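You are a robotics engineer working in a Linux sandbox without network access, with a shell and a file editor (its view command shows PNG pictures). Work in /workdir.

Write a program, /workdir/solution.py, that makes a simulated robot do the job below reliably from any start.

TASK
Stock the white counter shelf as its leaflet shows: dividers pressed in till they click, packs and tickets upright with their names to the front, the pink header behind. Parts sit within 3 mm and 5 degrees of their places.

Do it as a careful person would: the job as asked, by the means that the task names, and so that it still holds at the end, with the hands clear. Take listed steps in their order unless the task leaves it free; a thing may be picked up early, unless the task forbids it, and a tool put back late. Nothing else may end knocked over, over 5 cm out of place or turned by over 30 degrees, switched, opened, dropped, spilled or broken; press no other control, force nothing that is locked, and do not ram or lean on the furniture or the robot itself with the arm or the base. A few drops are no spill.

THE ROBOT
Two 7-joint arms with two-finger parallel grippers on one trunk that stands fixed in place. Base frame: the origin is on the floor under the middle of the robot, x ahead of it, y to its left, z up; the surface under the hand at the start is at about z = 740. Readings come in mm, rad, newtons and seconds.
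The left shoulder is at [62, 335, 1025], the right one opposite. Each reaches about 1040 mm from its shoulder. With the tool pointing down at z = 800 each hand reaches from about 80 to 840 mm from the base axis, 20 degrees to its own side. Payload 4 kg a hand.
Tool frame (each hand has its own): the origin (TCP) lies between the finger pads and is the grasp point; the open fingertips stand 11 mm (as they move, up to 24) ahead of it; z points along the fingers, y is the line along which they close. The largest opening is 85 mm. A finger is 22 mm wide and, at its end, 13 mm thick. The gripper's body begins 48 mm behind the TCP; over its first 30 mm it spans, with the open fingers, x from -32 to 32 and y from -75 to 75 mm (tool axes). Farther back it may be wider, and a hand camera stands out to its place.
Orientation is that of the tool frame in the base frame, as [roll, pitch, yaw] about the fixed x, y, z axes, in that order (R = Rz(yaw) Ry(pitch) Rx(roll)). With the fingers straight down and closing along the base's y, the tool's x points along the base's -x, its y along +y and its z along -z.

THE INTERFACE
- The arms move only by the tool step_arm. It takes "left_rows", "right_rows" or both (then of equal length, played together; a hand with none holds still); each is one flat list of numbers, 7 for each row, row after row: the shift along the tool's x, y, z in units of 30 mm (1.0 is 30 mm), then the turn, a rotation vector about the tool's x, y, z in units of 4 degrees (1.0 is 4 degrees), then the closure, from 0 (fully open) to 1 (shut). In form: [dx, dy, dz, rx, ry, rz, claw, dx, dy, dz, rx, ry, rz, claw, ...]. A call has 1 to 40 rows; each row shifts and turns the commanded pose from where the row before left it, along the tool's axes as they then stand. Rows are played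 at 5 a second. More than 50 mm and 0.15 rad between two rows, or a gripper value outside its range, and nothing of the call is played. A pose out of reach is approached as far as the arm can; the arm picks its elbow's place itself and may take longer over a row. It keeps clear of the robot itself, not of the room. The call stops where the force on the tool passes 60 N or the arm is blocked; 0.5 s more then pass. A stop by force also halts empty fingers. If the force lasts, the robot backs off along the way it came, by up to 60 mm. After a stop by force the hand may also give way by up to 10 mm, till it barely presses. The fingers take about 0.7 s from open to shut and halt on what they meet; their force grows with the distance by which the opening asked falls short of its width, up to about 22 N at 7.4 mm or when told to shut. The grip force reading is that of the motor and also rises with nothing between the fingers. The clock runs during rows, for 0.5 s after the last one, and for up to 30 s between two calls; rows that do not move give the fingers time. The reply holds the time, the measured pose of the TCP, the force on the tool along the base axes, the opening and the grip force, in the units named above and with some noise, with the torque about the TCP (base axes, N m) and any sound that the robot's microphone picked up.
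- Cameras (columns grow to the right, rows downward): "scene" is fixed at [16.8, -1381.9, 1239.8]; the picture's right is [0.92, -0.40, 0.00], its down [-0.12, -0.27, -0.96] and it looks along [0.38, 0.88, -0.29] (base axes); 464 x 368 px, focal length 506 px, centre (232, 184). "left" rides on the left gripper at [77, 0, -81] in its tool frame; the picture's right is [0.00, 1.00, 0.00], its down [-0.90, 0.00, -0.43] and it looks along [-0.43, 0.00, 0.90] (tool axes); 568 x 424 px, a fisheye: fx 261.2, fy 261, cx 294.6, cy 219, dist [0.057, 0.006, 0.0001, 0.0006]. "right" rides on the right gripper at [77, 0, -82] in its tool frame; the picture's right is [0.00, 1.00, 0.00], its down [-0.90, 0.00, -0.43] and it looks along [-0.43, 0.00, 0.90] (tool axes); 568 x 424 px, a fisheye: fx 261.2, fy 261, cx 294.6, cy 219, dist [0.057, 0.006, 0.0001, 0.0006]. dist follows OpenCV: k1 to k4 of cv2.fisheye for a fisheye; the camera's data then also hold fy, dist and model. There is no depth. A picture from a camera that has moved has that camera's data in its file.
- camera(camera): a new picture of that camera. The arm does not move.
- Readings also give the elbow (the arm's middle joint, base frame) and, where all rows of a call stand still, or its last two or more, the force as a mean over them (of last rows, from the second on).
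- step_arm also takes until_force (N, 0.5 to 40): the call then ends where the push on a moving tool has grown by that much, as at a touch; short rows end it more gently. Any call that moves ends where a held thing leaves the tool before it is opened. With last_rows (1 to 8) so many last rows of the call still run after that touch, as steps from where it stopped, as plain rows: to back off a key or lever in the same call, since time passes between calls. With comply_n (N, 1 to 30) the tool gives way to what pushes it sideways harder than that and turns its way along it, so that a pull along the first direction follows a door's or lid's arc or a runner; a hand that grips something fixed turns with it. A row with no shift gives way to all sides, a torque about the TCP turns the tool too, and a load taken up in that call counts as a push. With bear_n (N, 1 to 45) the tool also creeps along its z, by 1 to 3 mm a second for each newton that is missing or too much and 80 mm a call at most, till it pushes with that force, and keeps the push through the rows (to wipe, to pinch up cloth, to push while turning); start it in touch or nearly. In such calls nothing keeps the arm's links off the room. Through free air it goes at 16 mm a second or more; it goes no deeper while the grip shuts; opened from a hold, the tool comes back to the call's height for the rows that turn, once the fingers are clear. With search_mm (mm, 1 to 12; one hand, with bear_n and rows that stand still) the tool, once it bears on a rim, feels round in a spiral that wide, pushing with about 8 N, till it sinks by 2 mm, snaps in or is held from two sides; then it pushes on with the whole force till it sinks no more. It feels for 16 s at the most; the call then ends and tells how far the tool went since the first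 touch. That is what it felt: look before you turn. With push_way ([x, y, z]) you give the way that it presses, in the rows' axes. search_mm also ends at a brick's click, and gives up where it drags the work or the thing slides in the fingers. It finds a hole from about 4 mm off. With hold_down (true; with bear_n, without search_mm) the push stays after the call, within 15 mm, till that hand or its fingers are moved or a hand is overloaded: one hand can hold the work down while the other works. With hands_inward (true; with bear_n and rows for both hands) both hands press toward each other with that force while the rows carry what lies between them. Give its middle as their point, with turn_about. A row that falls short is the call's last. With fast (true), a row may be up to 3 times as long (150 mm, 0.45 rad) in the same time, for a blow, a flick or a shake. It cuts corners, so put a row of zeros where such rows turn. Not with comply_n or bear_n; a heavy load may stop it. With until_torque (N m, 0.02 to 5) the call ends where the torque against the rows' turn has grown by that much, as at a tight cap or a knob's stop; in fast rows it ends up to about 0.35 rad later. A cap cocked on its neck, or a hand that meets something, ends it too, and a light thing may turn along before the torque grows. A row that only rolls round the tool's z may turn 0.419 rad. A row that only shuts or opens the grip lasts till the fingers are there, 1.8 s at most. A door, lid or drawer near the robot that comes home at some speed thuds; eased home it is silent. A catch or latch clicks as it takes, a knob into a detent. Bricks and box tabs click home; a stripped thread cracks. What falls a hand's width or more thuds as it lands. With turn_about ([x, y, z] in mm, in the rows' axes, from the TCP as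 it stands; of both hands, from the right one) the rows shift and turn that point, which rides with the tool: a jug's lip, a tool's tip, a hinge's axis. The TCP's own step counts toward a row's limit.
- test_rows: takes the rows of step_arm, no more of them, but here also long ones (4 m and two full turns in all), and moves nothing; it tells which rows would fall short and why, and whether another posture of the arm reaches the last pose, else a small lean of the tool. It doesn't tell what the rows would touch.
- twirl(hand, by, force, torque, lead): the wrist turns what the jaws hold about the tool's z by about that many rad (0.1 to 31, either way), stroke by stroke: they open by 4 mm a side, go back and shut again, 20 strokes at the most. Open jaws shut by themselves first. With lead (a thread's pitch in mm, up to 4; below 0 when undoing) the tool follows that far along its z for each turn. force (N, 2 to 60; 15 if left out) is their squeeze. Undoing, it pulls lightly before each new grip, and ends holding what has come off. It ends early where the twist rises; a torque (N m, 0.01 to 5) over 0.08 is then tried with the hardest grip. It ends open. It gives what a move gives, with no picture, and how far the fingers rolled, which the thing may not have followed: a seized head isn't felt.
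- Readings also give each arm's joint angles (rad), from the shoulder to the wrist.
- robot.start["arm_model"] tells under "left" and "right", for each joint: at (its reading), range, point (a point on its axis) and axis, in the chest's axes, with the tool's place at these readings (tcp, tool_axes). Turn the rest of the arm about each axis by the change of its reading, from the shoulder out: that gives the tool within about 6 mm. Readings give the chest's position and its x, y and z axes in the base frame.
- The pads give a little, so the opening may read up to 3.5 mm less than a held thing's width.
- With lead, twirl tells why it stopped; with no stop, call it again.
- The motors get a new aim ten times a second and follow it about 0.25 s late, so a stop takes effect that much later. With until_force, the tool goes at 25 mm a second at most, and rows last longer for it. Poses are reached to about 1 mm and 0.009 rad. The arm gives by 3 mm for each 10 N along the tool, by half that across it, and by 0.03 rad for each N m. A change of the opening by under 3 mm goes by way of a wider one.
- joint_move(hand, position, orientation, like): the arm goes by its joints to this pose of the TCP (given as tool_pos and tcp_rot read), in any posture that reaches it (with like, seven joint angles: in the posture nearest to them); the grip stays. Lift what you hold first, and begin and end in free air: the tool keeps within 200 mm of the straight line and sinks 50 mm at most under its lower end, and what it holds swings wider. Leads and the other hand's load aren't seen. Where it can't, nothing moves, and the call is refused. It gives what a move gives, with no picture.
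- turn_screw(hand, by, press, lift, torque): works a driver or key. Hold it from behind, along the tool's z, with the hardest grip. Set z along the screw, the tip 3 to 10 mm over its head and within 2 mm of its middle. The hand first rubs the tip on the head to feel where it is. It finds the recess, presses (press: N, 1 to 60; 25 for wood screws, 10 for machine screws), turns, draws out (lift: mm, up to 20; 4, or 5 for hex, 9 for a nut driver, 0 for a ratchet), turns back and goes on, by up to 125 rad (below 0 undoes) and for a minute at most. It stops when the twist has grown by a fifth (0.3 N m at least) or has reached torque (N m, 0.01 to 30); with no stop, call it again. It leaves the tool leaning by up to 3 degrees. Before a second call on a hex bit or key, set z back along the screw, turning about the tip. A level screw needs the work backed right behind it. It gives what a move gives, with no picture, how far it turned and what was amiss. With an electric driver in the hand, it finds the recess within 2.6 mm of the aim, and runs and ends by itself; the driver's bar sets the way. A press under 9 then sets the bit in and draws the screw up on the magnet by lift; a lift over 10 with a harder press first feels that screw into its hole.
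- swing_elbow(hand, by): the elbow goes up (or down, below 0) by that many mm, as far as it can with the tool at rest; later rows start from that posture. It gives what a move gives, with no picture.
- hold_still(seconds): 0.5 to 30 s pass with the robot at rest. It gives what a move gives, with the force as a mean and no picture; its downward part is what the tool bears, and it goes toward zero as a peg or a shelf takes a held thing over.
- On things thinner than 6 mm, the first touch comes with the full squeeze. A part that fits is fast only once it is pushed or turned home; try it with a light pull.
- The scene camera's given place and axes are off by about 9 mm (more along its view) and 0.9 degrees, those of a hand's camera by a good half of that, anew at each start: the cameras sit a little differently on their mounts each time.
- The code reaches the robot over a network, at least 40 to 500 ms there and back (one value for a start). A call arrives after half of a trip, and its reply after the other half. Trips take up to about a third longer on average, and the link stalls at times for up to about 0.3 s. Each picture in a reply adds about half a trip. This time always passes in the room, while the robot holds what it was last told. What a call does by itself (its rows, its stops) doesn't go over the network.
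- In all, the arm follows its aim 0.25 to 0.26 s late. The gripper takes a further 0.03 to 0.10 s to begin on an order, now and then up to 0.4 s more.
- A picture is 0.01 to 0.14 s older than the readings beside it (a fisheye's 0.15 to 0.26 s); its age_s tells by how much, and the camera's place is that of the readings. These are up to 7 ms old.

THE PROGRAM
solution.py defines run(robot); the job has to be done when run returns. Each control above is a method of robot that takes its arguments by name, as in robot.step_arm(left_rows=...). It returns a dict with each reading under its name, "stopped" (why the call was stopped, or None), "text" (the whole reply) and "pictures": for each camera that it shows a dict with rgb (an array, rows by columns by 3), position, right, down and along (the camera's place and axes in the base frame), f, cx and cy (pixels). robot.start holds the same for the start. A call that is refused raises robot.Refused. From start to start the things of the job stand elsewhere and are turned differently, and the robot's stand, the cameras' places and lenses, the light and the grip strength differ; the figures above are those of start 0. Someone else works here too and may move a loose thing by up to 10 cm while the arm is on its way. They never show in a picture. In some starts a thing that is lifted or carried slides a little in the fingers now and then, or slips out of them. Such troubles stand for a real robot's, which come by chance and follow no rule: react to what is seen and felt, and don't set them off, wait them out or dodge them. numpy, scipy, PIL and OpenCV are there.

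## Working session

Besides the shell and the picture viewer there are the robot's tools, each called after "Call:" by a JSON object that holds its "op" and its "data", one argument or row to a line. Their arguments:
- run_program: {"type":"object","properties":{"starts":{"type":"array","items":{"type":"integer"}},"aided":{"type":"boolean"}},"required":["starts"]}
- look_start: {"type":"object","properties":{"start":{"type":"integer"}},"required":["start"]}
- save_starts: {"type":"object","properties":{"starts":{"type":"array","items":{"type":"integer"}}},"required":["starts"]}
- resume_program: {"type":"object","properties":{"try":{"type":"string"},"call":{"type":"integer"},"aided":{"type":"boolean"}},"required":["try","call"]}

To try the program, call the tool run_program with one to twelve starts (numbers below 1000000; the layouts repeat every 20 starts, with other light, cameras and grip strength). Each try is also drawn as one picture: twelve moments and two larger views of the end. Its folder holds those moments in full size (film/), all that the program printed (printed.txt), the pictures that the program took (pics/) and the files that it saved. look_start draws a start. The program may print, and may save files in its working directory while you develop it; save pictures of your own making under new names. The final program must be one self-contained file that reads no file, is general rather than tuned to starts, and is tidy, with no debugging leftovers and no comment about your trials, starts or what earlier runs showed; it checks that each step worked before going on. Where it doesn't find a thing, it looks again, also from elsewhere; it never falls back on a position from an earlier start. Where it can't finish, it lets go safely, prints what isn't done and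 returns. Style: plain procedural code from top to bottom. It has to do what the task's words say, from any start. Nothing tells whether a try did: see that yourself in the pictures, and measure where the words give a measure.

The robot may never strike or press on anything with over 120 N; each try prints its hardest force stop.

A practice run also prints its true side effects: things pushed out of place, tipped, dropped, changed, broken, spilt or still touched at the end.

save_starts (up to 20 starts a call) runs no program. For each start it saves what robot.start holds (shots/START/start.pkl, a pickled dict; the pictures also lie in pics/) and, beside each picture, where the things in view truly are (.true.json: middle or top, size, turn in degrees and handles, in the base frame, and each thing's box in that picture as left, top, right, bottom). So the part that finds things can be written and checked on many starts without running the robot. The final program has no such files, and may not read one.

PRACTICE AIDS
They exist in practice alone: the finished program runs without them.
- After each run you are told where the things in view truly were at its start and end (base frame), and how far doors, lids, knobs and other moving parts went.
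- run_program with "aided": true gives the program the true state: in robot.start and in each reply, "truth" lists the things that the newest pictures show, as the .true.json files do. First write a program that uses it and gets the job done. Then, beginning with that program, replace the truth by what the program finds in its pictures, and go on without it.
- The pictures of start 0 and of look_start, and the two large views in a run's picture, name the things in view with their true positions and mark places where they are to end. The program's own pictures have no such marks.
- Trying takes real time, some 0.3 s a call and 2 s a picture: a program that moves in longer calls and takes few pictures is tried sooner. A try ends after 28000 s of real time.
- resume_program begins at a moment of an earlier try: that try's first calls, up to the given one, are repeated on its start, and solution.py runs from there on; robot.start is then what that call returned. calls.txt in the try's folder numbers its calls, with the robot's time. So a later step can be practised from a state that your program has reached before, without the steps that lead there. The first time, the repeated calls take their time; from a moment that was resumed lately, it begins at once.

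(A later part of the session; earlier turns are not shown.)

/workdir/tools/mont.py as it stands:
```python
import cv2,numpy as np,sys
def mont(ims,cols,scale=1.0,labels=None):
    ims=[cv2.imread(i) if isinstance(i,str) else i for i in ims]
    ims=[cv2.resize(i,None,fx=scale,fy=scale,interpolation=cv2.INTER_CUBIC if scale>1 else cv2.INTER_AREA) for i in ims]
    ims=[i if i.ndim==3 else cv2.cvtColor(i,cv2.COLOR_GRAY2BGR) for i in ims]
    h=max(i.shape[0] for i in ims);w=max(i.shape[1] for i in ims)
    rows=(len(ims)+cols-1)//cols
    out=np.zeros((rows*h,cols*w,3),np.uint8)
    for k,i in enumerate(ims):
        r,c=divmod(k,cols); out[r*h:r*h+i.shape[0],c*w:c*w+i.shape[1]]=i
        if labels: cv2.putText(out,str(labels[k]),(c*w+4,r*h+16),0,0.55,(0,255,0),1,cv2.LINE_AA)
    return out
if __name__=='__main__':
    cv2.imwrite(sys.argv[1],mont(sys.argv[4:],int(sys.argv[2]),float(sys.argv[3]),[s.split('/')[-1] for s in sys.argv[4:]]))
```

```bash
cd /workdir; ls runs/003_start0 runs/003_start0/pics runs/003_start0/film; head -50 runs/003_start0/printed.txt; head -8 runs/003_start0/calls.txt
```

```text
runs/003_start0:
calls.txt
film
film.png
log.pkl
pics
printed.txt
solution.py

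runs/003_start0/film:
00_0s.png
01_6s.png
02_11s.png
03_11s.png
04_17s.png
05_23s.png
06_31s.png
07_38s.png
08_44s.png
09_44s.png
10_51s.png
11_51s.png

runs/003_start0/pics:
000_left.json
000_left.png
000_right.json
000_right.png
000_scene.json
000_scene.png
003_right.json
003_right.png
006_right.json
006_right.png
008_right.json
008_right.png
010_right.json
010_right.png
012_right.json
012_right.png
015_right.json
015_right.png
017_right.json
017_right.png
021_right.json
021_right.png
023_right.json
023_right.png
025_right.json
025_right.png
029_right.json
029_right.png
032_right.json
032_right.png
036_right.json
036_right.png
040_right.json
040_right.png
042_right.json
042_right.png
044_right.json
044_right.png
048_left.json
048_left.png
050_left.json
050_left.png
053_left.json
053_left.png
move left [ 400.  300. 1050.] err [-0.2 -2.2  0.6] [-0.02  0.   -0.02] F [0.0, 0.9, -0.1] w 85.1 t 2.6 None []
t: 2.6
left_tool_pos: [399.8, 297.8, 1050.6]
left_tcp_rot: [3.142, 0.0, -3.142]
left_ft_force: [0.0, 0.9, -0.1]
left_wrist_torque: [-0.03, -0.03, -0.01]
left_gripper_width: 85.1
left_grasp_force: 0.2
left_joint angles: [-0.113, 0.099, -0.225, 1.744, 0.023, 1.3, 3.025]
left_elbow: [99.6, 340.3, 1444.3]
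right_tool_pos: [476.4, -261.8, 1077.2]
right_tcp_rot: [3.141, 0.002, -3.141]
right_ft_force: [1.4, 0.4, 0.2]
right_wrist_torque: [0.0, 0.0, -0.02]
right_gripper_width: 85.1
right_grasp_force: 0.1
right_joint angles: [-0.618, 0.602, -1.393, 1.419, 0.592, 1.595, 2.421]
right_elbow: [243.1, -473.9, 1374.7]
left joints allow a turn about the tool's z of: [0.0, -6.109]
chest position: [0.1, 0.2, 1024.9]
chest axes: [[1.0, 0.0, 0.0], [0.0, 1.0, 0.0], [0.0, 0.0, 1.0]]
dict_keys(['stopped', 'text', 't', 'left_tool_pos', 'left_tcp_rot', 'left_ft_force', 'left_wrist_torque', 'left_gripper_width', 'left_grasp_force', 'left_joint angles', 'left_elbow', 'right_tool_pos', 'right_tcp_rot', 'right_ft_force', 'right_wrist_torque', 'right_gripper_width', 'right_grasp_force', 'right_joint angles', 'right_elbow', "left joints allow a turn about the tool's z of", 'chest position', 'chest axes', 'truth', 'pictures'])
move right [ 400. -152. 1000.] err [ 0.4 -5.   0.9] [-0.21 -0.11 -0.03] F [0.5, 0.4, -0.2] w 85.1 t 4.0 None []
taken dict_keys(['stopped', 'text', 'taken', 'truth', 'pictures'])
move right [ 556.6 -280.   996.4] err [-0.6  4.8 -3.6] [0.18 0.54 0.19] F [1.1, 1.0, 1.1] w 85.1 t 5.7 None []
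move right [ 556.6 -152.   996.4] err [0.6 2.2 3. ] [-0.33 -0.31 -0.15] F [0.9, 0.3, 0.2] w 85.1 t 7.2 None []
move right [556.6 -30.  996.4] err [-1.9 -1.5 -1.1] [ 0.02 -0.14 -0.31] F [-0.4, 0.1, 0.1] w 85.1 t 8.5 None []
move right [605.8 -30.  922.4] err [-0.6  3.3 -0.1] [0.2  0.23 0.37] F [0.8, 0.3, 0.3] w 85.1 t 9.9 None []
move right [ 605.8 -152.   922.4] err [ 1.3 -4.2  1.2] [ 0.31 -0.28 -0.01] F [-0.1, -0.4, 0.1] w 85.1 t 11.4 None []
move right [ 605.8 -280.   922.4] err [ 1.5  0.7 -2.5] [ 0.2  -0.11  0.02] F [-0.2, 0.3, 0.3] w 85.1 t 12.9 None []
move right [ 480. -152.  960.] err [-0.3 -1.  -0.9] [-0.38  0.29 -0.09] F [-0.1, 0.5, -0.3] w 85.1 t 14.8 None []
move right [ 500. -280.  860.] err [-0.9  1.1  3. ] [ 0.09 -0.   -0.15] F [0.2, 0.3, -0.3] w 85.1 t 16.5 None []
move right [ 500. -152.  860.] err [3.4 1.  1. ] [-0.21 -0.11 -0.09] F [0.6, -0.1, -0.2] w 85.1 t 18.1 None []
move right [500. -30. 860.] err [-1.7 -0.9 -3.1] [-0.09 -0.11 -0.21] F [0.2, -0.2, -0.8] w 85.1 t 19.6 None []
move right [ 400. -152.  960.] err [-3.  -1.   3.2] [0.21 0.23 0.38] F [-0.2, -0.1, -0.6] w 85.1 t 21.5 None []
move right [ 406.9 -152.   867.4] err [ 0.4  2.  -2.1] [-0.08  0.12 -0.25] F [0.3, -0.3, -0.2] w 85.1 t 23.3 None []
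move right [ 400. -152.  960.] err [ 1.3 -2.   1.7] [ 0.32 -0.4   0.61] F [0.2, 0.4, 0.1] w 85.1 t 25.4 None []
move right [ 330. -245.  850.] err [-0.2  0.9 -0.2] [-0.03  0.   -0.32] F [0.3, -0.4, 0.1] w 85.1 t 27.2 None []
move right [ 330. -245.  900.] err [ 0.2 -1.6 -0.7] [-0.11  0.21  0.1 ] F [-0.8, -0.1, -0.4] w 85.1 t 30.5 None []
move right [ 330. -330.  850.] err [ 0.7 -0.2  2.4] [ 0.17  0.03 -0.01] F [0.0, 0.6, -0.2] w 85.1 t 31.7 None []
move right [ 330. -245.  900.] err [ 0.   0.7 -1.8] [-0.44 -0.11  0.02] F [0.2, 1.3, -0.1] w 85.1 t 35.0 None []
move right [ 300. -475.  860.] err [ 1.3 -1.   1.6] [ 0.09  0.06 -0.03] F [0.0, 0.6, 0.0] w 85.1 t 37.6 None []
move right [ 412. -422.  870.] err [-4.   0.9 -1.6] [ 0.09  0.06 -0.03] F [0.3, 0.3, -0.2] w 85.1 t 39.9 None []
move right [ 520. -470.  870.] err [ 3.6  0.3 -0.9] [ 0.09  0.29 -0.03] F [-0.6, -0.2, 0.1] w 85.1 t 41.6 None []
move right [ 400. -352. 1000.] err [-0.5 -0.5 -2.2] [-0.21 -0.29 -0.09] F [0.5, -0.1, -0.3] w 85.1 t 44.3 None []
move left [300.  35. 900.] err [-0.7  0.6  1. ] [-0.02  0.   -0.02] F [-0.2, -0.5, -0.2] w 85.1 t 47.2 None []
move left [300.  35. 830.] err [-1.2  2.8  0.2] [ 0.09  0.11 -0.02] F [-0.7, 0.3, -0.2] w 85.1 t 48.4 None []
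move left [450. 200. 900.] err [ 1.8 -2.6 -5.4] [-0.02  0.   -0.02] F [-0.1, 0.4, 0.0] w 85.1 t 51.0 None []
1 2.6 s step_arm
2 4.0 s step_arm
3 4.1 s camera
4 5.7 s step_arm
5 5.8 s camera
6 7.2 s step_arm
7 7.3 s camera
8 8.5 s step_arm
```

View /workdir/runs/003_start0/film.png

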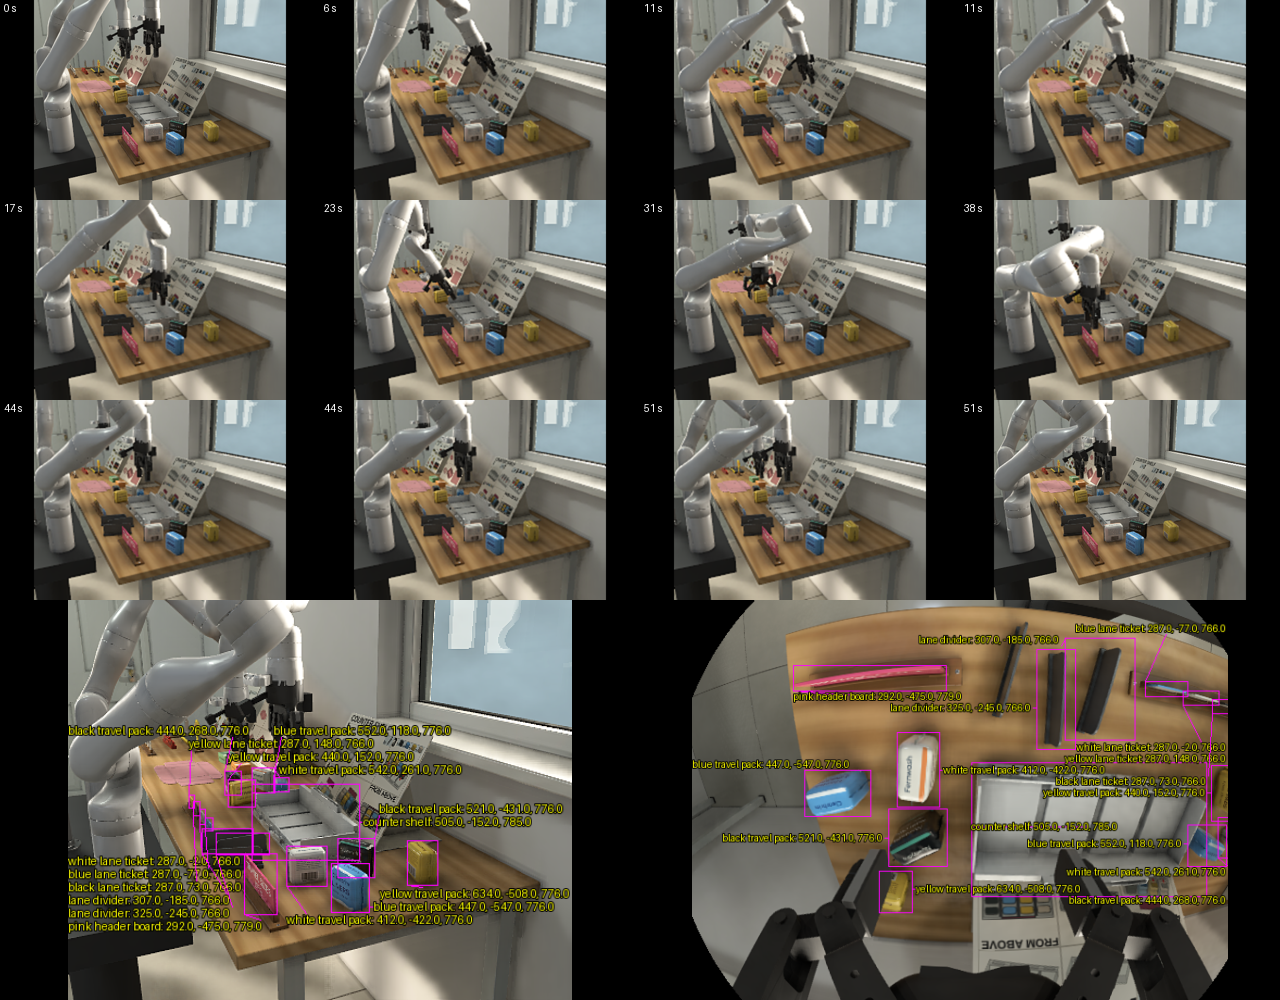

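```bash
cd /workdir; python3 - <<'E'
import pickle,cv2,sys
sys.path.insert(0,'tools')
from mont import mont
L=pickle.load(open('runs/003_start0/log.pkl','rb'))
print([ (i,l['tag']) for i,l in enumerate(L)])
im=lambda i:L[i]['pic']['rgb'][::-1,::-1,::-1].copy()
cv2.imwrite('view/a.png',mont([im(i) for i in (3,2,1,4,5,6)],3,1.15))
cv2.imwrite('view/b.png',mont([im(i)[120:424,60:500] for i in (4,5,6,2)],2,2.2))
E
```

```text
[(0, 'shelf'), (1, 'leaf'), (2, 'leaf'), (3, 'leaf'), (4, 'leaflow'), (5, 'leaflow'), (6, 'leaflow'), (7, 'shelfclose'), (8, 'shelfclose'), (9, 'shelfclose'), (10, 'front'), (11, 'div'), (12, 'div'), (13, 'hdr'), (14, 'pack'), (15, 'pack'), (16, 'tick'), (17, 'tick'), (18, 'pack')]
```

View /workdir/view/a.png

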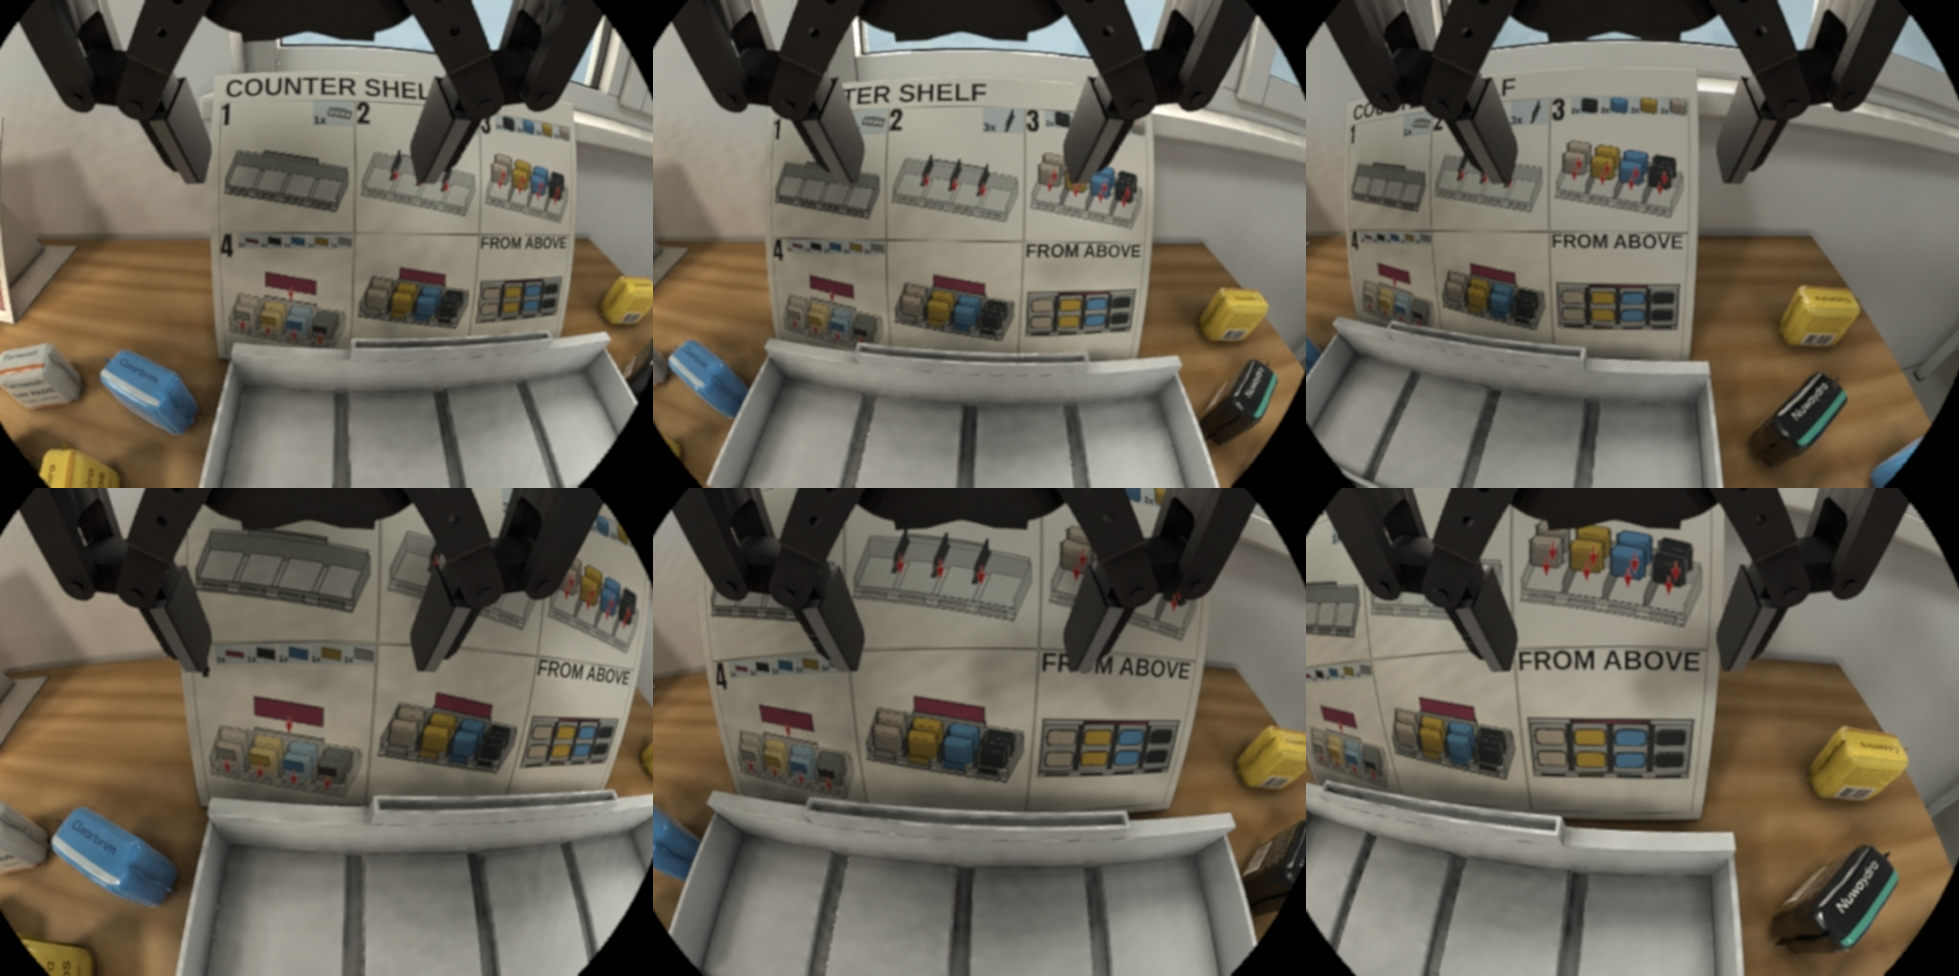

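```bash
cd /workdir; python3 - <<'E'
import pickle,cv2,sys
sys.path.insert(0,'tools')
from mont import mont
L=pickle.load(open('runs/003_start0/log.pkl','rb'))
im=lambda i:L[i]['pic']['rgb'][::-1,::-1,::-1].copy()
cv2.imwrite('view/a.png',mont([im(i) for i in (9,8,7,10,11,12)],3,1.15))
cv2.imwrite('view/b.png',mont([im(i) for i in (13,14,15,16,17,18)],3,1.15))
E
```

```text
(no output)
```

View /workdir/view/a.png

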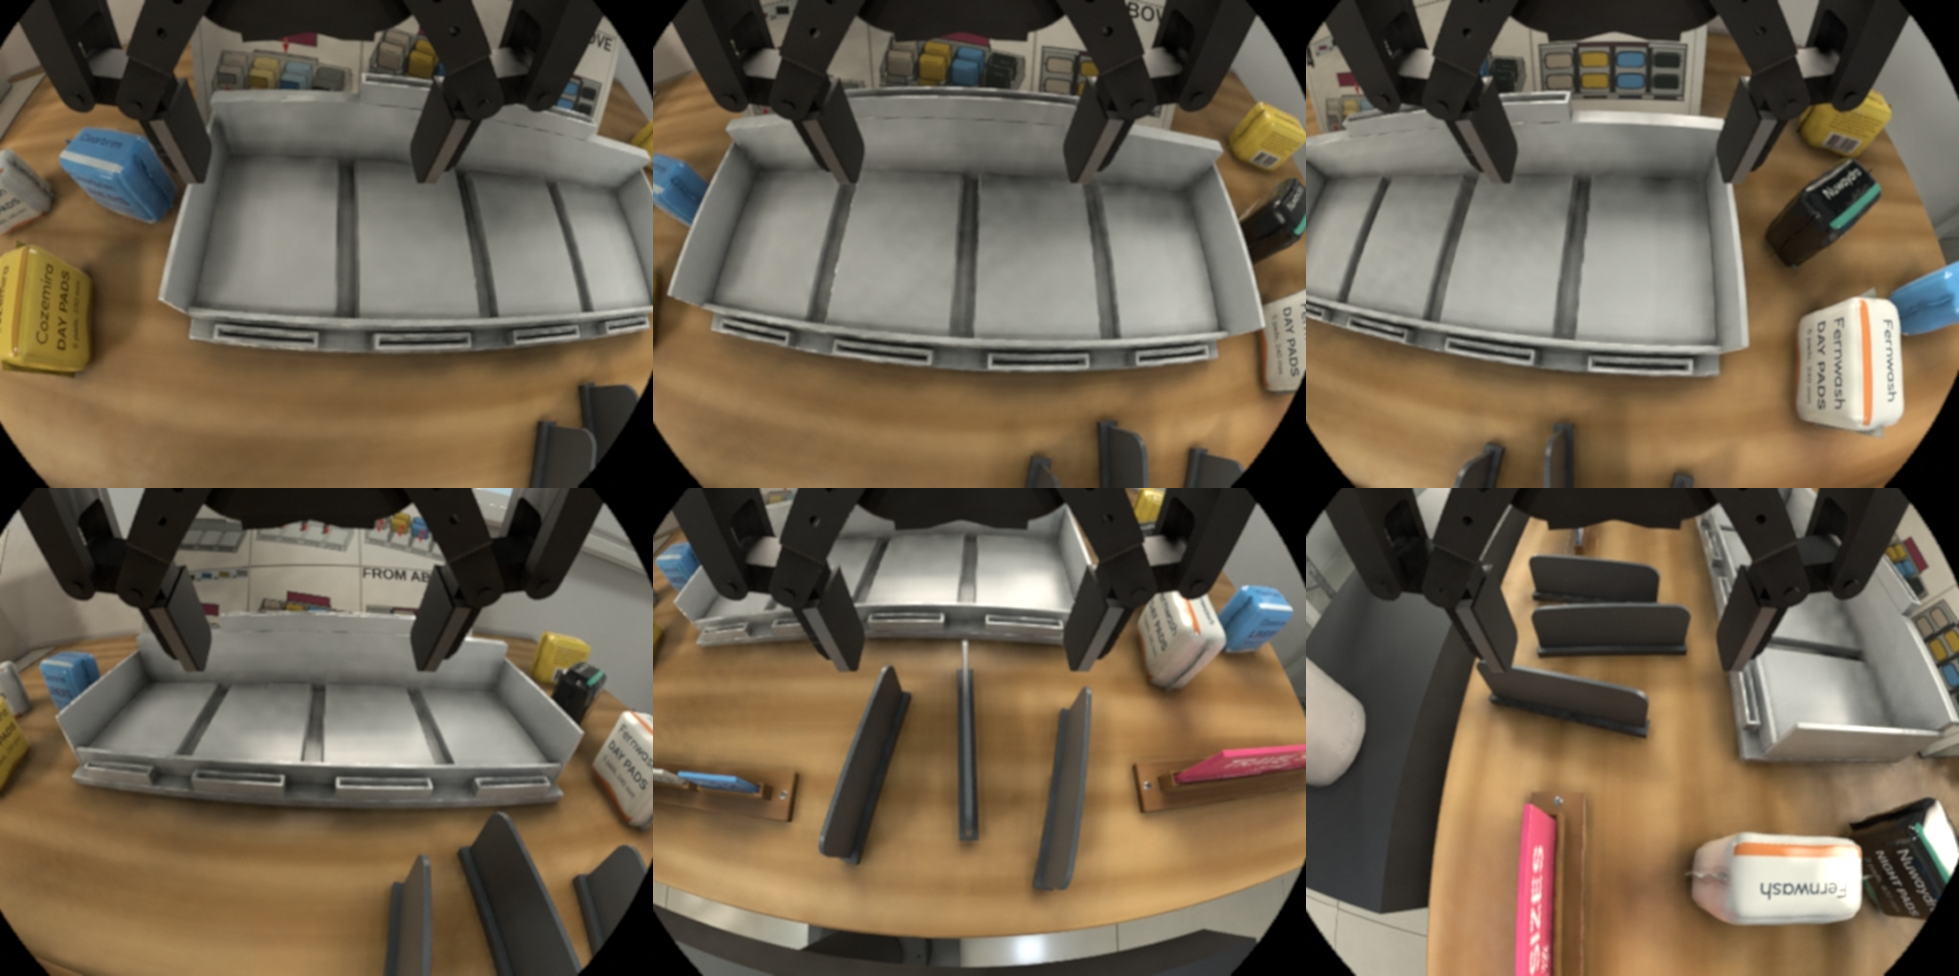

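View /workdir/view/b.png

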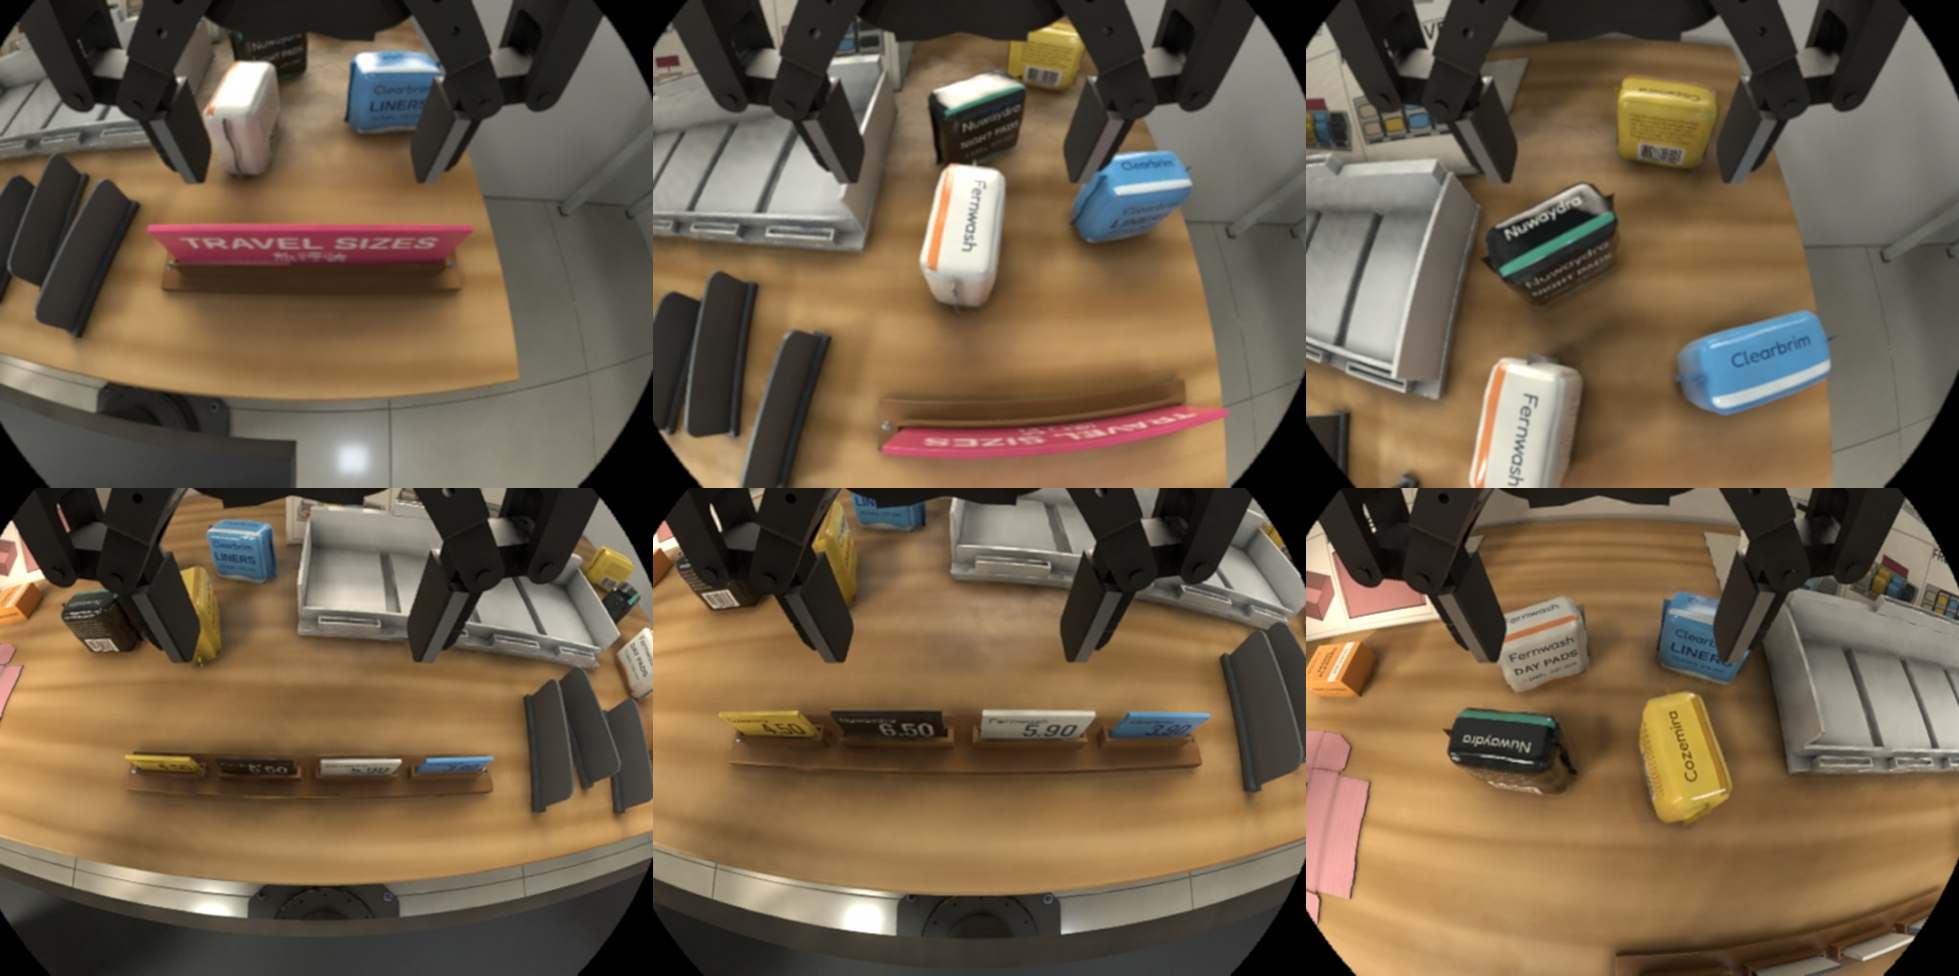

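```bash
cd /workdir; cat > tools/geo.py <<'E'
import numpy as np, cv2, pickle
from scipy.spatial.transform import Rotation as Rot
def cam_of(pic,corr=None):
    C=np.c_[pic['right'],pic['down'],pic['along']]; u,s,vt=np.linalg.svd(C); C=u@vt
    p=np.array(pic['position'],float)
    K=[pic['f'],pic.get('fy',pic['f']),pic['cx'],pic['cy'],*pic.get('dist',[0]*4)]
    K=np.array(K,float)
    if corr is not None:
        p=p+C@corr[:3]; C=C@Rot.from_rotvec(corr[3:6]).as_matrix()
        if len(corr)>6: K[:2]*=1+corr[6]; K[2:4]+=corr[7:9]; K[4]+=corr[9]
    return p,C,K
def proj(cam,P):
    p,C,K=cam; Q=(np.asarray(P,float)-p)@C
    r=np.hypot(Q[...,0],Q[...,1])+1e-12; t=np.arctan2(r,Q[...,2]); t2=t*t
    d=t*(1+t2*(K[4]+t2*(K[5]+t2*(K[6]+t2*K[7]))))/r
    return np.stack([K[0]*d*Q[...,0]+K[2],K[1]*d*Q[...,1]+K[3]],-1)
def rays(cam,uv):
    p,C,K=cam; uv=np.asarray(uv,float)
    a=(uv[...,0]-K[2])/K[0]; b=(uv[...,1]-K[3])/K[1]; d=np.hypot(a,b)+1e-12; t=d.copy()
    for _ in range(8):
        t2=t*t; t=t-(t*(1+t2*(K[4]+t2*(K[5]+t2*(K[6]+t2*K[7]))))-d)/(1+t2*(3*K[4]+t2*(5*K[5]+t2*(7*K[6]+9*t2*K[7]))))
    return np.stack([np.sin(t)*a/d,np.sin(t)*b/d,np.cos(t)],-1)@C.T
def tri(cams,uvs):
    A=np.zeros((3,3));b=np.zeros(3)
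    for c,uv in zip(cams,uvs):
        d=rays(c,uv);M=np.eye(3)-np.outer(d,d);A+=M;b+=M@c[0]
    return np.linalg.solve(A,b)
def ortho(img,cam,o,ex,ey,xs,ys,interp=cv2.INTER_CUBIC):
    P=np.asarray(o,float)+xs[None,:,None]*np.asarray(ex,float)+ys[:,None,None]*np.asarray(ey,float)
    uv=proj(cam,P).astype(np.float32)
    return cv2.remap(img,uv[...,0],uv[...,1],interp)
E
python3 - <<'E'
import sys; sys.path.insert(0,'/workdir/tools')
from geo import *
L=pickle.load(open('/workdir/runs/003_start0/log.pkl','rb'))
def px(x,y,col,row): return (567-(x-653*col)/1.15,423-(y-488*row)/1.15)
c=lambda i:cam_of(L[i]['pic'])
print(tri([c(5),c(6)],[px(1043,718,1,1),px(1528,717,2,1)]))
print(tri([c(5),c(6)],[px(1168,775,1,1),px(1690,778,2,1)]))
print(tri([c(3),c(2)],[px(574,103,0,0),px(1150,108,1,0)]))
print(tri([c(3),c(2)],[px(358,233,0,0),px(887,237,1,0)]))
for l in L: print(l['tag'],l['last'][l['hand']+'_joint angles'])
print(L[0]['reply'].keys(), L[0]['reply']['taken'],L[0]['reply']['text'])
E
cat > dev/xlib.py <<'E'
import numpy as np, pickle, time
from scipy.spatial.transform import Rotation as Rot
DOWN=np.diag([-1.,1.,-1.])
def Rz(a): return Rot.from_euler('z',a,degrees=True).as_matrix()
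def Ry(a): return Rot.from_euler('y',a,degrees=True).as_matrix()
def Rx(a): return Rot.from_euler('x',a,degrees=True).as_matrix()
S={}
LOG=[]
def init(robot):
    S['robot']=robot; S['r']=robot.start; S['claw']={'left':0.,'right':0.}
    S['cmd']={h:pose(h) for h in('left','right')}
def pose(h):
    r=S['r']; return np.array(r[h+'_tool_pos'],float),Rot.from_euler('xyz',r[h+'_tcp_rot']).as_matrix()
def rows_to(h,p,R,claw,step=40,ang=0.13):
    p0,R0=S['cmd'][h]
    rv=Rot.from_matrix(R0.T@R).as_rotvec()
    n=max(1,int(np.ceil(max(np.linalg.norm(p-p0)/step,np.linalg.norm(rv)/ang))))
    rows=[];Rc=R0
    for i in range(n):
        rows.append(list(Rc.T@(p-p0)/n/30)+list(np.degrees(rv)/n/4)+[claw])
        Rc=Rc@Rot.from_rotvec(rv/n).as_matrix()
    return rows
def call(h,rows,**kw):
    r=S['robot'].step_arm(**{h+'_rows':[float(x) for row in rows for x in row]},**kw); S['r']=r; return r
def rep(h,tag):
    r=S['r'];q,Q=pose(h);p,R=S['cmd'][h]
    print(tag,h,q.round(1),'err',(q-p).round(1),np.degrees(Rot.from_matrix(Q@R.T).as_rotvec()).round(2),'F',r[h+'_ft_force'],'T',r[h+'_wrist_torque'],'w',r[h+'_gripper_width'],'g',r[h+'_grasp_force'],'t',r['t'],r['stopped'],[l for l in r['text'].split('\n') if not l.startswith(('t:','left_','right_','chest'))])
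def move(h,p,R=None,claw=None,step=40,still=3,**kw):
    p=np.array(p,float)
    if R is None: R=S['cmd'][h][1]
    if claw is None: claw=S['claw'][h]
    S['claw'][h]=claw
    rows=rows_to(h,p,R,claw,step)+[[0]*6+[claw]]*still
    for i in range(0,len(rows),40):
        r=call(h,rows[i:i+40],**kw)
        if r['stopped']: break
    S['cmd'][h]=(p,R)
    rep(h,'move')
    if r['stopped']: S['cmd'][h]=pose(h)
    return r
def still(h,n=2,claw=None,**kw):
    if claw is not None: S['claw'][h]=claw
    r=call(h,[[0]*6+[S['claw'][h]]]*n,**kw); rep(h,'still'); return r
def snap(h,tag=''):
    r=S['robot'].camera(camera=h)
    LOG.append(dict(tag=tag,hand=h,pic=r['pictures'][h],reply={k:v for k,v in r.items() if k!='pictures'},last={k:v for k,v in S['r'].items() if k!='pictures'}))
    return r
def campose(eye,target,up=(0,0,1),flip=False):
    """tool pose that puts the camera at eye, looking at target; picture down ~ up vector"""
    eye=np.array(eye,float);a=np.array(target,float)-eye;a/=np.linalg.norm(a)
    d=np.array(up,float);d=d-a*(a@d);d/=np.linalg.norm(d)
    C=np.c_[np.cross(d,a),d,a]
    T=np.array([[0,1,0],[-.9026,0,-.4305],[-.4305,0,.9026]]).T
    R=C@T.T; R=Rot.from_matrix(R).as_matrix()
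    return eye-R@np.array([77,0,-81.]),R
def dump():
    pickle.dump(LOG,open('log.pkl','wb'))
E
```

```text
[ 655.79820013 -212.05479824  819.24555594]
[ 628.00648513 -333.71032814  777.12453186]
[ 750.98848232 -343.42554059  995.96032185]
[681.87626035 -72.8353649  864.96469706]
shelf [-0.403, 0.553, -1.342, 1.73, 0.56, 1.318, 2.086]
leaf [-0.747, 0.515, -1.281, 1.906, 1.002, 0.81, 2.14]
leaf [-0.281, 0.525, -1.124, 1.789, 1.054, 0.948, 1.861]
leaf [0.101, 0.646, -1.023, 1.583, 1.108, 1.121, 1.703]
leaflow [0.105, 0.909, -1.018, 1.285, 1.009, 1.227, 1.981]
leaflow [-0.223, 0.822, -1.073, 1.518, 0.991, 1.1, 2.089]
leaflow [-0.538, 0.812, -1.148, 1.623, 0.993, 1.042, 2.279]
shelfclose [-0.552, 0.852, -1.138, 1.768, 0.864, 1.115, 2.258]
shelfclose [-0.22, 0.888, -1.086, 1.646, 0.855, 1.152, 2.046]
shelfclose [0.079, 0.963, -1.044, 1.45, 0.86, 1.223, 1.908]
front [0.175, 0.443, -0.73, 2.368, 1.545, 0.651, 0.937]
div [-0.527, 0.569, -1.141, 2.281, 0.784, 0.768, 1.969]
div [-0.752, 1.503, -2.077, 2.316, 1.162, 1.881, 3.067]
hdr [-1.351, 1.386, -1.981, 2.267, 1.159, 1.754, 2.15]
pack [-1.056, 1.309, -1.822, 2.025, 1.222, 1.672, 2.122]
pack [-0.948, 1.353, -1.744, 1.606, 1.339, 1.735, 2.445]
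tick [0.564, 0.389, -0.424, 1.937, 0.208, 0.857, 2.046]
tick [0.613, 0.522, -0.368, 2.03, 0.304, 0.642, 1.96]
pack [0.031, 0.464, -0.407, 1.838, 0.232, 0.885, 2.594]
dict_keys(['stopped', 'text', 'taken', 'truth'])  taken
```

```bash
cd /workdir; cat > dev/x2.py <<'E'
def run(robot):
    init(robot)
    try:
        move('left',[350,300,1050],Rz(30)@DOWN)
        h='right'
        move(h,[450,-152,950],DOWN,still=0); still(h,1); still(h,1); still(h,1); snap(h,'cal'); snap(h,'cal')
        for yaw,x,y,z in((0,500,-152,880),(-45,500,-230,900),(-90,500,-230,900),(-90,500,-100,880),(-135,480,-152,920),(-180,450,-152,920),(-180,470,-250,880),(-180,470,-50,880),(-90,480,-152,950)):
            move(h,[x,y,z],Rz(yaw)@DOWN); snap(h,'cal')
        move(h,[480,-152,950],DOWN)
        for y in (-290,-200,-100,-10):
            move(h,[500,y,850],DOWN); snap(h,'cal')
        move(h,[500,-200,950],DOWN)
        for e,t in(([545,-273,905],[660,-273,810]),([548,-262,908],[660,-265,815]),([546,-284,903],[660,-280,808]),([552,-270,915],[670,-273,830]),([550,-145,915],[670,-145,830])):
            p,R=campose(e,t); move(h,p,R); snap(h,'leaf')
        move(h,[500,-200,950],DOWN)
        move(h,[470,-200,820],DOWN); snap(h,'groove')
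        move(h,[500,-152,790],DOWN); snap(h,'groove')
        move(h,[500,-200,800],DOWN); snap(h,'groove')
        move(h,[500,-200,850],DOWN)
        move(h,[430,-200,815],DOWN); snap(h,'pocket')
        move(h,[430,-200,860],DOWN)
        move(h,[500,-200,860],Rz(-90)@DOWN)
        move(h,[500,-200,830],Rz(-90)@DOWN); snap(h,'groove')
        move(h,[440,-200,830],Rz(-90)@DOWN); snap(h,'pocket')
        move(h,[560,-152,880],Rz(-90)@DOWN); snap(h,'hpocket')
        move(h,[560,-280,880],Rz(-90)@DOWN); snap(h,'hpocket')
        move(h,[400,-200,900],Rz(-90)@DOWN)
        move(h,[307,-200,830],Rz(-90)@DOWN); snap(h,'div')
        move(h,[320,-260,830],Rz(-90)@DOWN); snap(h,'div')
        move(h,[400,-200,900],Rz(-90)@DOWN)
        p,R=campose([310,-80,830],[310,-185,760]); 
        move(h,p+[0,0,60],R); move(h,p+[0,0,20],R); snap(h,'div')
        move(h,[400,-200,920],Rz(-90)@DOWN)
        move(h,[325,-245,900],DOWN)
        move(h,[325,-245,815],DOWN); snap(h,'div')
        move(h,[280,-245,815],DOWN); snap(h,'div')
        move(h,[400,-245,950],DOWN)
    finally:
        dump()
E
cat dev/xlib.py dev/x2.py > solution.py; python3 - <<'E'
exec(open('/workdir/dev/xlib.py').read())
n=np.array([-0.87,0.04,0.5]);o=np.array([642,-273,798])
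for e,t in(([545,-273,905],[660,-273,810]),([548,-262,908],[660,-265,815]),([546,-284,903],[660,-280,808]),([552,-270,915],[670,-273,830]),([550,-145,915],[670,-145,830])):
    p,R=campose(e,t); print(p,[round((p+R@np.array(q)-o)@n) for q in([11,55,11],[-11,55,11],[11,-55,11],[-11,-55,11],[-32,75,-48])])
print(campose([310,-80,830],[310,-185,760]))
E
```

```text
[ 648.975831  -273.         864.0240733] [26, 14, 22, 9, 51]
[ 651.84173486 -264.78147504  866.77916184] [24, 12, 23, 10, 48]
[ 649.74769486 -280.35973001  861.60961167] [26, 13, 18, 6, 51]
[ 658.42953077 -272.70583553  881.00833288] [25, 13, 23, 11, 53]
[ 656.72568635 -145.          881.83936259] [33, 21, 28, 17, 62]
(array([ 310.        , -187.6211015 ,  799.87196469]), array([[ 0.        ,  1.        ,  0.        ],
       [ 0.85886274,  0.        , -0.5122058 ],
       [-0.5122058 ,  0.        , -0.85886274]]))
```

```bash
cd /workdir; sed -i 's/p,R=campose(e,t); move(h,p,R); snap(h,.leaf.)/p,R=campose(e,t); move(h,p+[-6,0,4],R); snap(h,"leaf")/' dev/x2.py; cat dev/xlib.py dev/x2.py > solution.py
```

```text
(no output)
```

Call:
{"op": "run_program", "data": {
  "starts": [0]
}}

```text
start 0: the program ran to its end; ended at 101 s after 81 calls; force stops 0; side effects: none; picture: runs/004_start0/film.png
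truly, at the start (base frame, mm): counter shelf middle [505.0, -152.0, 785.0], turned -93.0 degrees; white travel pack middle [542.0, 261.0, 776.0], turned -68.0 degrees; white travel pack middle [412.0, -422.0, 776.0], turned 171.0 degrees; white lane ticket middle [287.0, -2.0, 766.0], turned -90.0 degrees; yellow travel pack middle [634.0, -508.0, 776.0], turned 81.0 degrees; yellow travel pack middle [440.0, 152.0, 776.0], turned 13.0 degrees; yellow lane ticket middle [287.0, 148.0, 766.0], turned -90.0 degrees; blue travel pack middle [447.0, -547.0, 776.0], turned -80.0 degrees; blue travel pack middle [552.0, 118.0, 776.0], turned -108.0 degrees; blue lane ticket middle [287.0, -77.0, 766.0], turned -90.0 degrees; black travel pack middle [444.0, 268.0, 776.0], turned 85.0 degrees; black travel pack middle [521.0, -431.0, 776.0], turned -60.0 degrees; black lane ticket middle [287.0, 73.0, 766.0], turned -90.0 degrees; pink header board middle [292.0, -475.0, 779.0], turned -90.0 degrees; lane divider middle [307.0, -185.0, 766.0], turned -103.0 degrees; lane divider middle [325.0, -245.0, 766.0], turned -89.0 degrees
truly, at the end (base frame, mm): counter shelf middle [505.0, -152.0, 785.0], turned -93.0 degrees; white travel pack middle [542.0, 261.0, 776.0], turned -68.0 degrees; white travel pack middle [412.0, -422.0, 776.0], turned 171.0 degrees; white lane ticket middle [287.0, -2.0, 766.0], turned -90.0 degrees; yellow travel pack middle [634.0, -508.0, 776.0], turned 81.0 degrees; yellow travel pack middle [440.0, 152.0, 776.0], turned 13.0 degrees; yellow lane ticket middle [287.0, 148.0, 766.0], turned -90.0 degrees; blue travel pack middle [447.0, -547.0, 776.0], turned -80.0 degrees; blue travel pack middle [552.0, 118.0, 776.0], turned -108.0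 degrees; blue lane ticket middle [287.0, -77.0, 766.0], turned -90.0 degrees; black travel pack middle [444.0, 268.0, 776.0], turned 85.0 degrees; black travel pack middle [521.0, -431.0, 776.0], turned -60.0 degrees; black lane ticket middle [287.0, 73.0, 766.0], turned -90.0 degrees; pink header board middle [292.0, -475.0, 779.0], turned -90.0 degrees; lane divider middle [307.0, -185.0, 766.0], turned -103.0 degrees; lane divider middle [325.0, -245.0, 766.0], turned -89.0 degrees
.  -282.6  880.4] err [-2.  -2.6  0.4] [ 0.    0.02 -0.1 ] F [0.1, -0.2, 0.3] T [-0.04, 0.02, 0.01] w 85.1 g 0.1 t 77.4 None ["right joints allow a turn about the tool's z of: [5.411, -2.443]"]
move right [ 399.6 -202.1  901. ] err [-0.4 -2.1  1. ] [ 0.    0.02 -0.1 ] F [-0.6, 0.0, 0.7] T [-0.02, 0.01, 0.02] w 85.1 g 0.0 t 79.8 None ["right joints allow a turn about the tool's z of: [5.585, -3.142]"]
move right [ 305.3 -199.3  831.1] err [-1.7  0.7  1.1] [ 0.    0.02 -0.1 ] F [0.6, -0.5, 0.2] T [-0.06, 0.01, -0.04] w 85.1 g 0.0 t 81.6 None ["right joints allow a turn about the tool's z of: [5.585, -3.665]"]
move right [ 318.1 -260.2  831. ] err [-1.9 -0.2  1. ] [ 0.    0.02 -0.1 ] F [-0.1, -0.3, -0.1] T [0.04, -0.01, 0.02] w 85.1 g 0.1 t 83.3 None ["right joints allow a turn about the tool's z of: [6.109, -3.491]"]
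move right [ 398.3 -199.9  900.4] err [-1.7  0.1  0.4] [ 0.    0.02 -0.1 ] F [0.1, 0.1, 0.6] T [-0.01, 0.05, -0.04] w 85.1 g 0.0 t 85.4 None ["right joints allow a turn about the tool's z of: [5.585, -3.142]"]
move right [ 308.2 -189.   859.3] err [-1.8 -1.4 -0.6] [ 0.1  -0.03  0.03] F [0.8, -0.4, 0.7] T [0.02, 0.0, 0.0] w 85.1 g 0.1 t 87.6 None ["right joints allow a turn about the tool's z of: [5.411, -3.665]"]
move right [ 310.8 -188.8  820.2] err [ 0.8 -1.2  0.3] [-0.07  0.08 -0.15] F [1.3, -0.2, 0.9] T [-0.01, -0.01, 0.0] w 85.1 g 0.0 t 89.0 None ["right joints allow a turn about the tool's z of: [5.236, -3.665]"]
move right [ 398.6 -200.1  920.2] err [-1.4 -0.1  0.2] [-0.11 -0.09 -0.16] F [0.0, 0.9, 0.1] T [0.0, -0.02, 0.02] w 85.1 g 0.1 t 91.3 None ["right joints allow a turn about the tool's z of: [4.363, -3.142]"]
move right [ 324.2 -246.3  900.6] err [-0.8 -1.3  0.6] [-0.03 -0.11 -0.21] F [0.0, -0.4, 0.1] T [0.02, -0.03, 0.01] w 85.1 g 0.0 t 95.1 None ["right joints allow a turn about the tool's z of: [5.934, -1.92]"]
move right [ 322.4 -246.7  815.6] err [-2.6 -1.7  0.6] [-0.03 -0.11 -0.21] F [0.2, -0.8, -0.1] T [0.01, 0.0, 0.02] w 85.1 g 0.1 t 96.9 None ["right joints allow a turn about the tool's z of: [6.283, -1.571]"]
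move right [ 279.5 -244.8  817.9] err [-0.5  0.2  2.9] [-0.03 -0.11 -0.32] F [0.0, -0.5, 0.5] T [0.02, -0.01, -0.01] w 85.1 g 0.0 t 98.6 None ["right joints allow a turn about the tool's z of: [6.283, -2.094]"]
move right [ 397.8 -245.5  951.4] err [-2.2 -0.5  1.4] [-0.03 -0.11 -0.21] F [0.8, 0.0, -0.4] T [0.0, 0.01, 0.02] w 85.1 g 0.0 t 100.9 None ["right joints allow a turn about the tool's z of: [5.934, -1.571]"]
```

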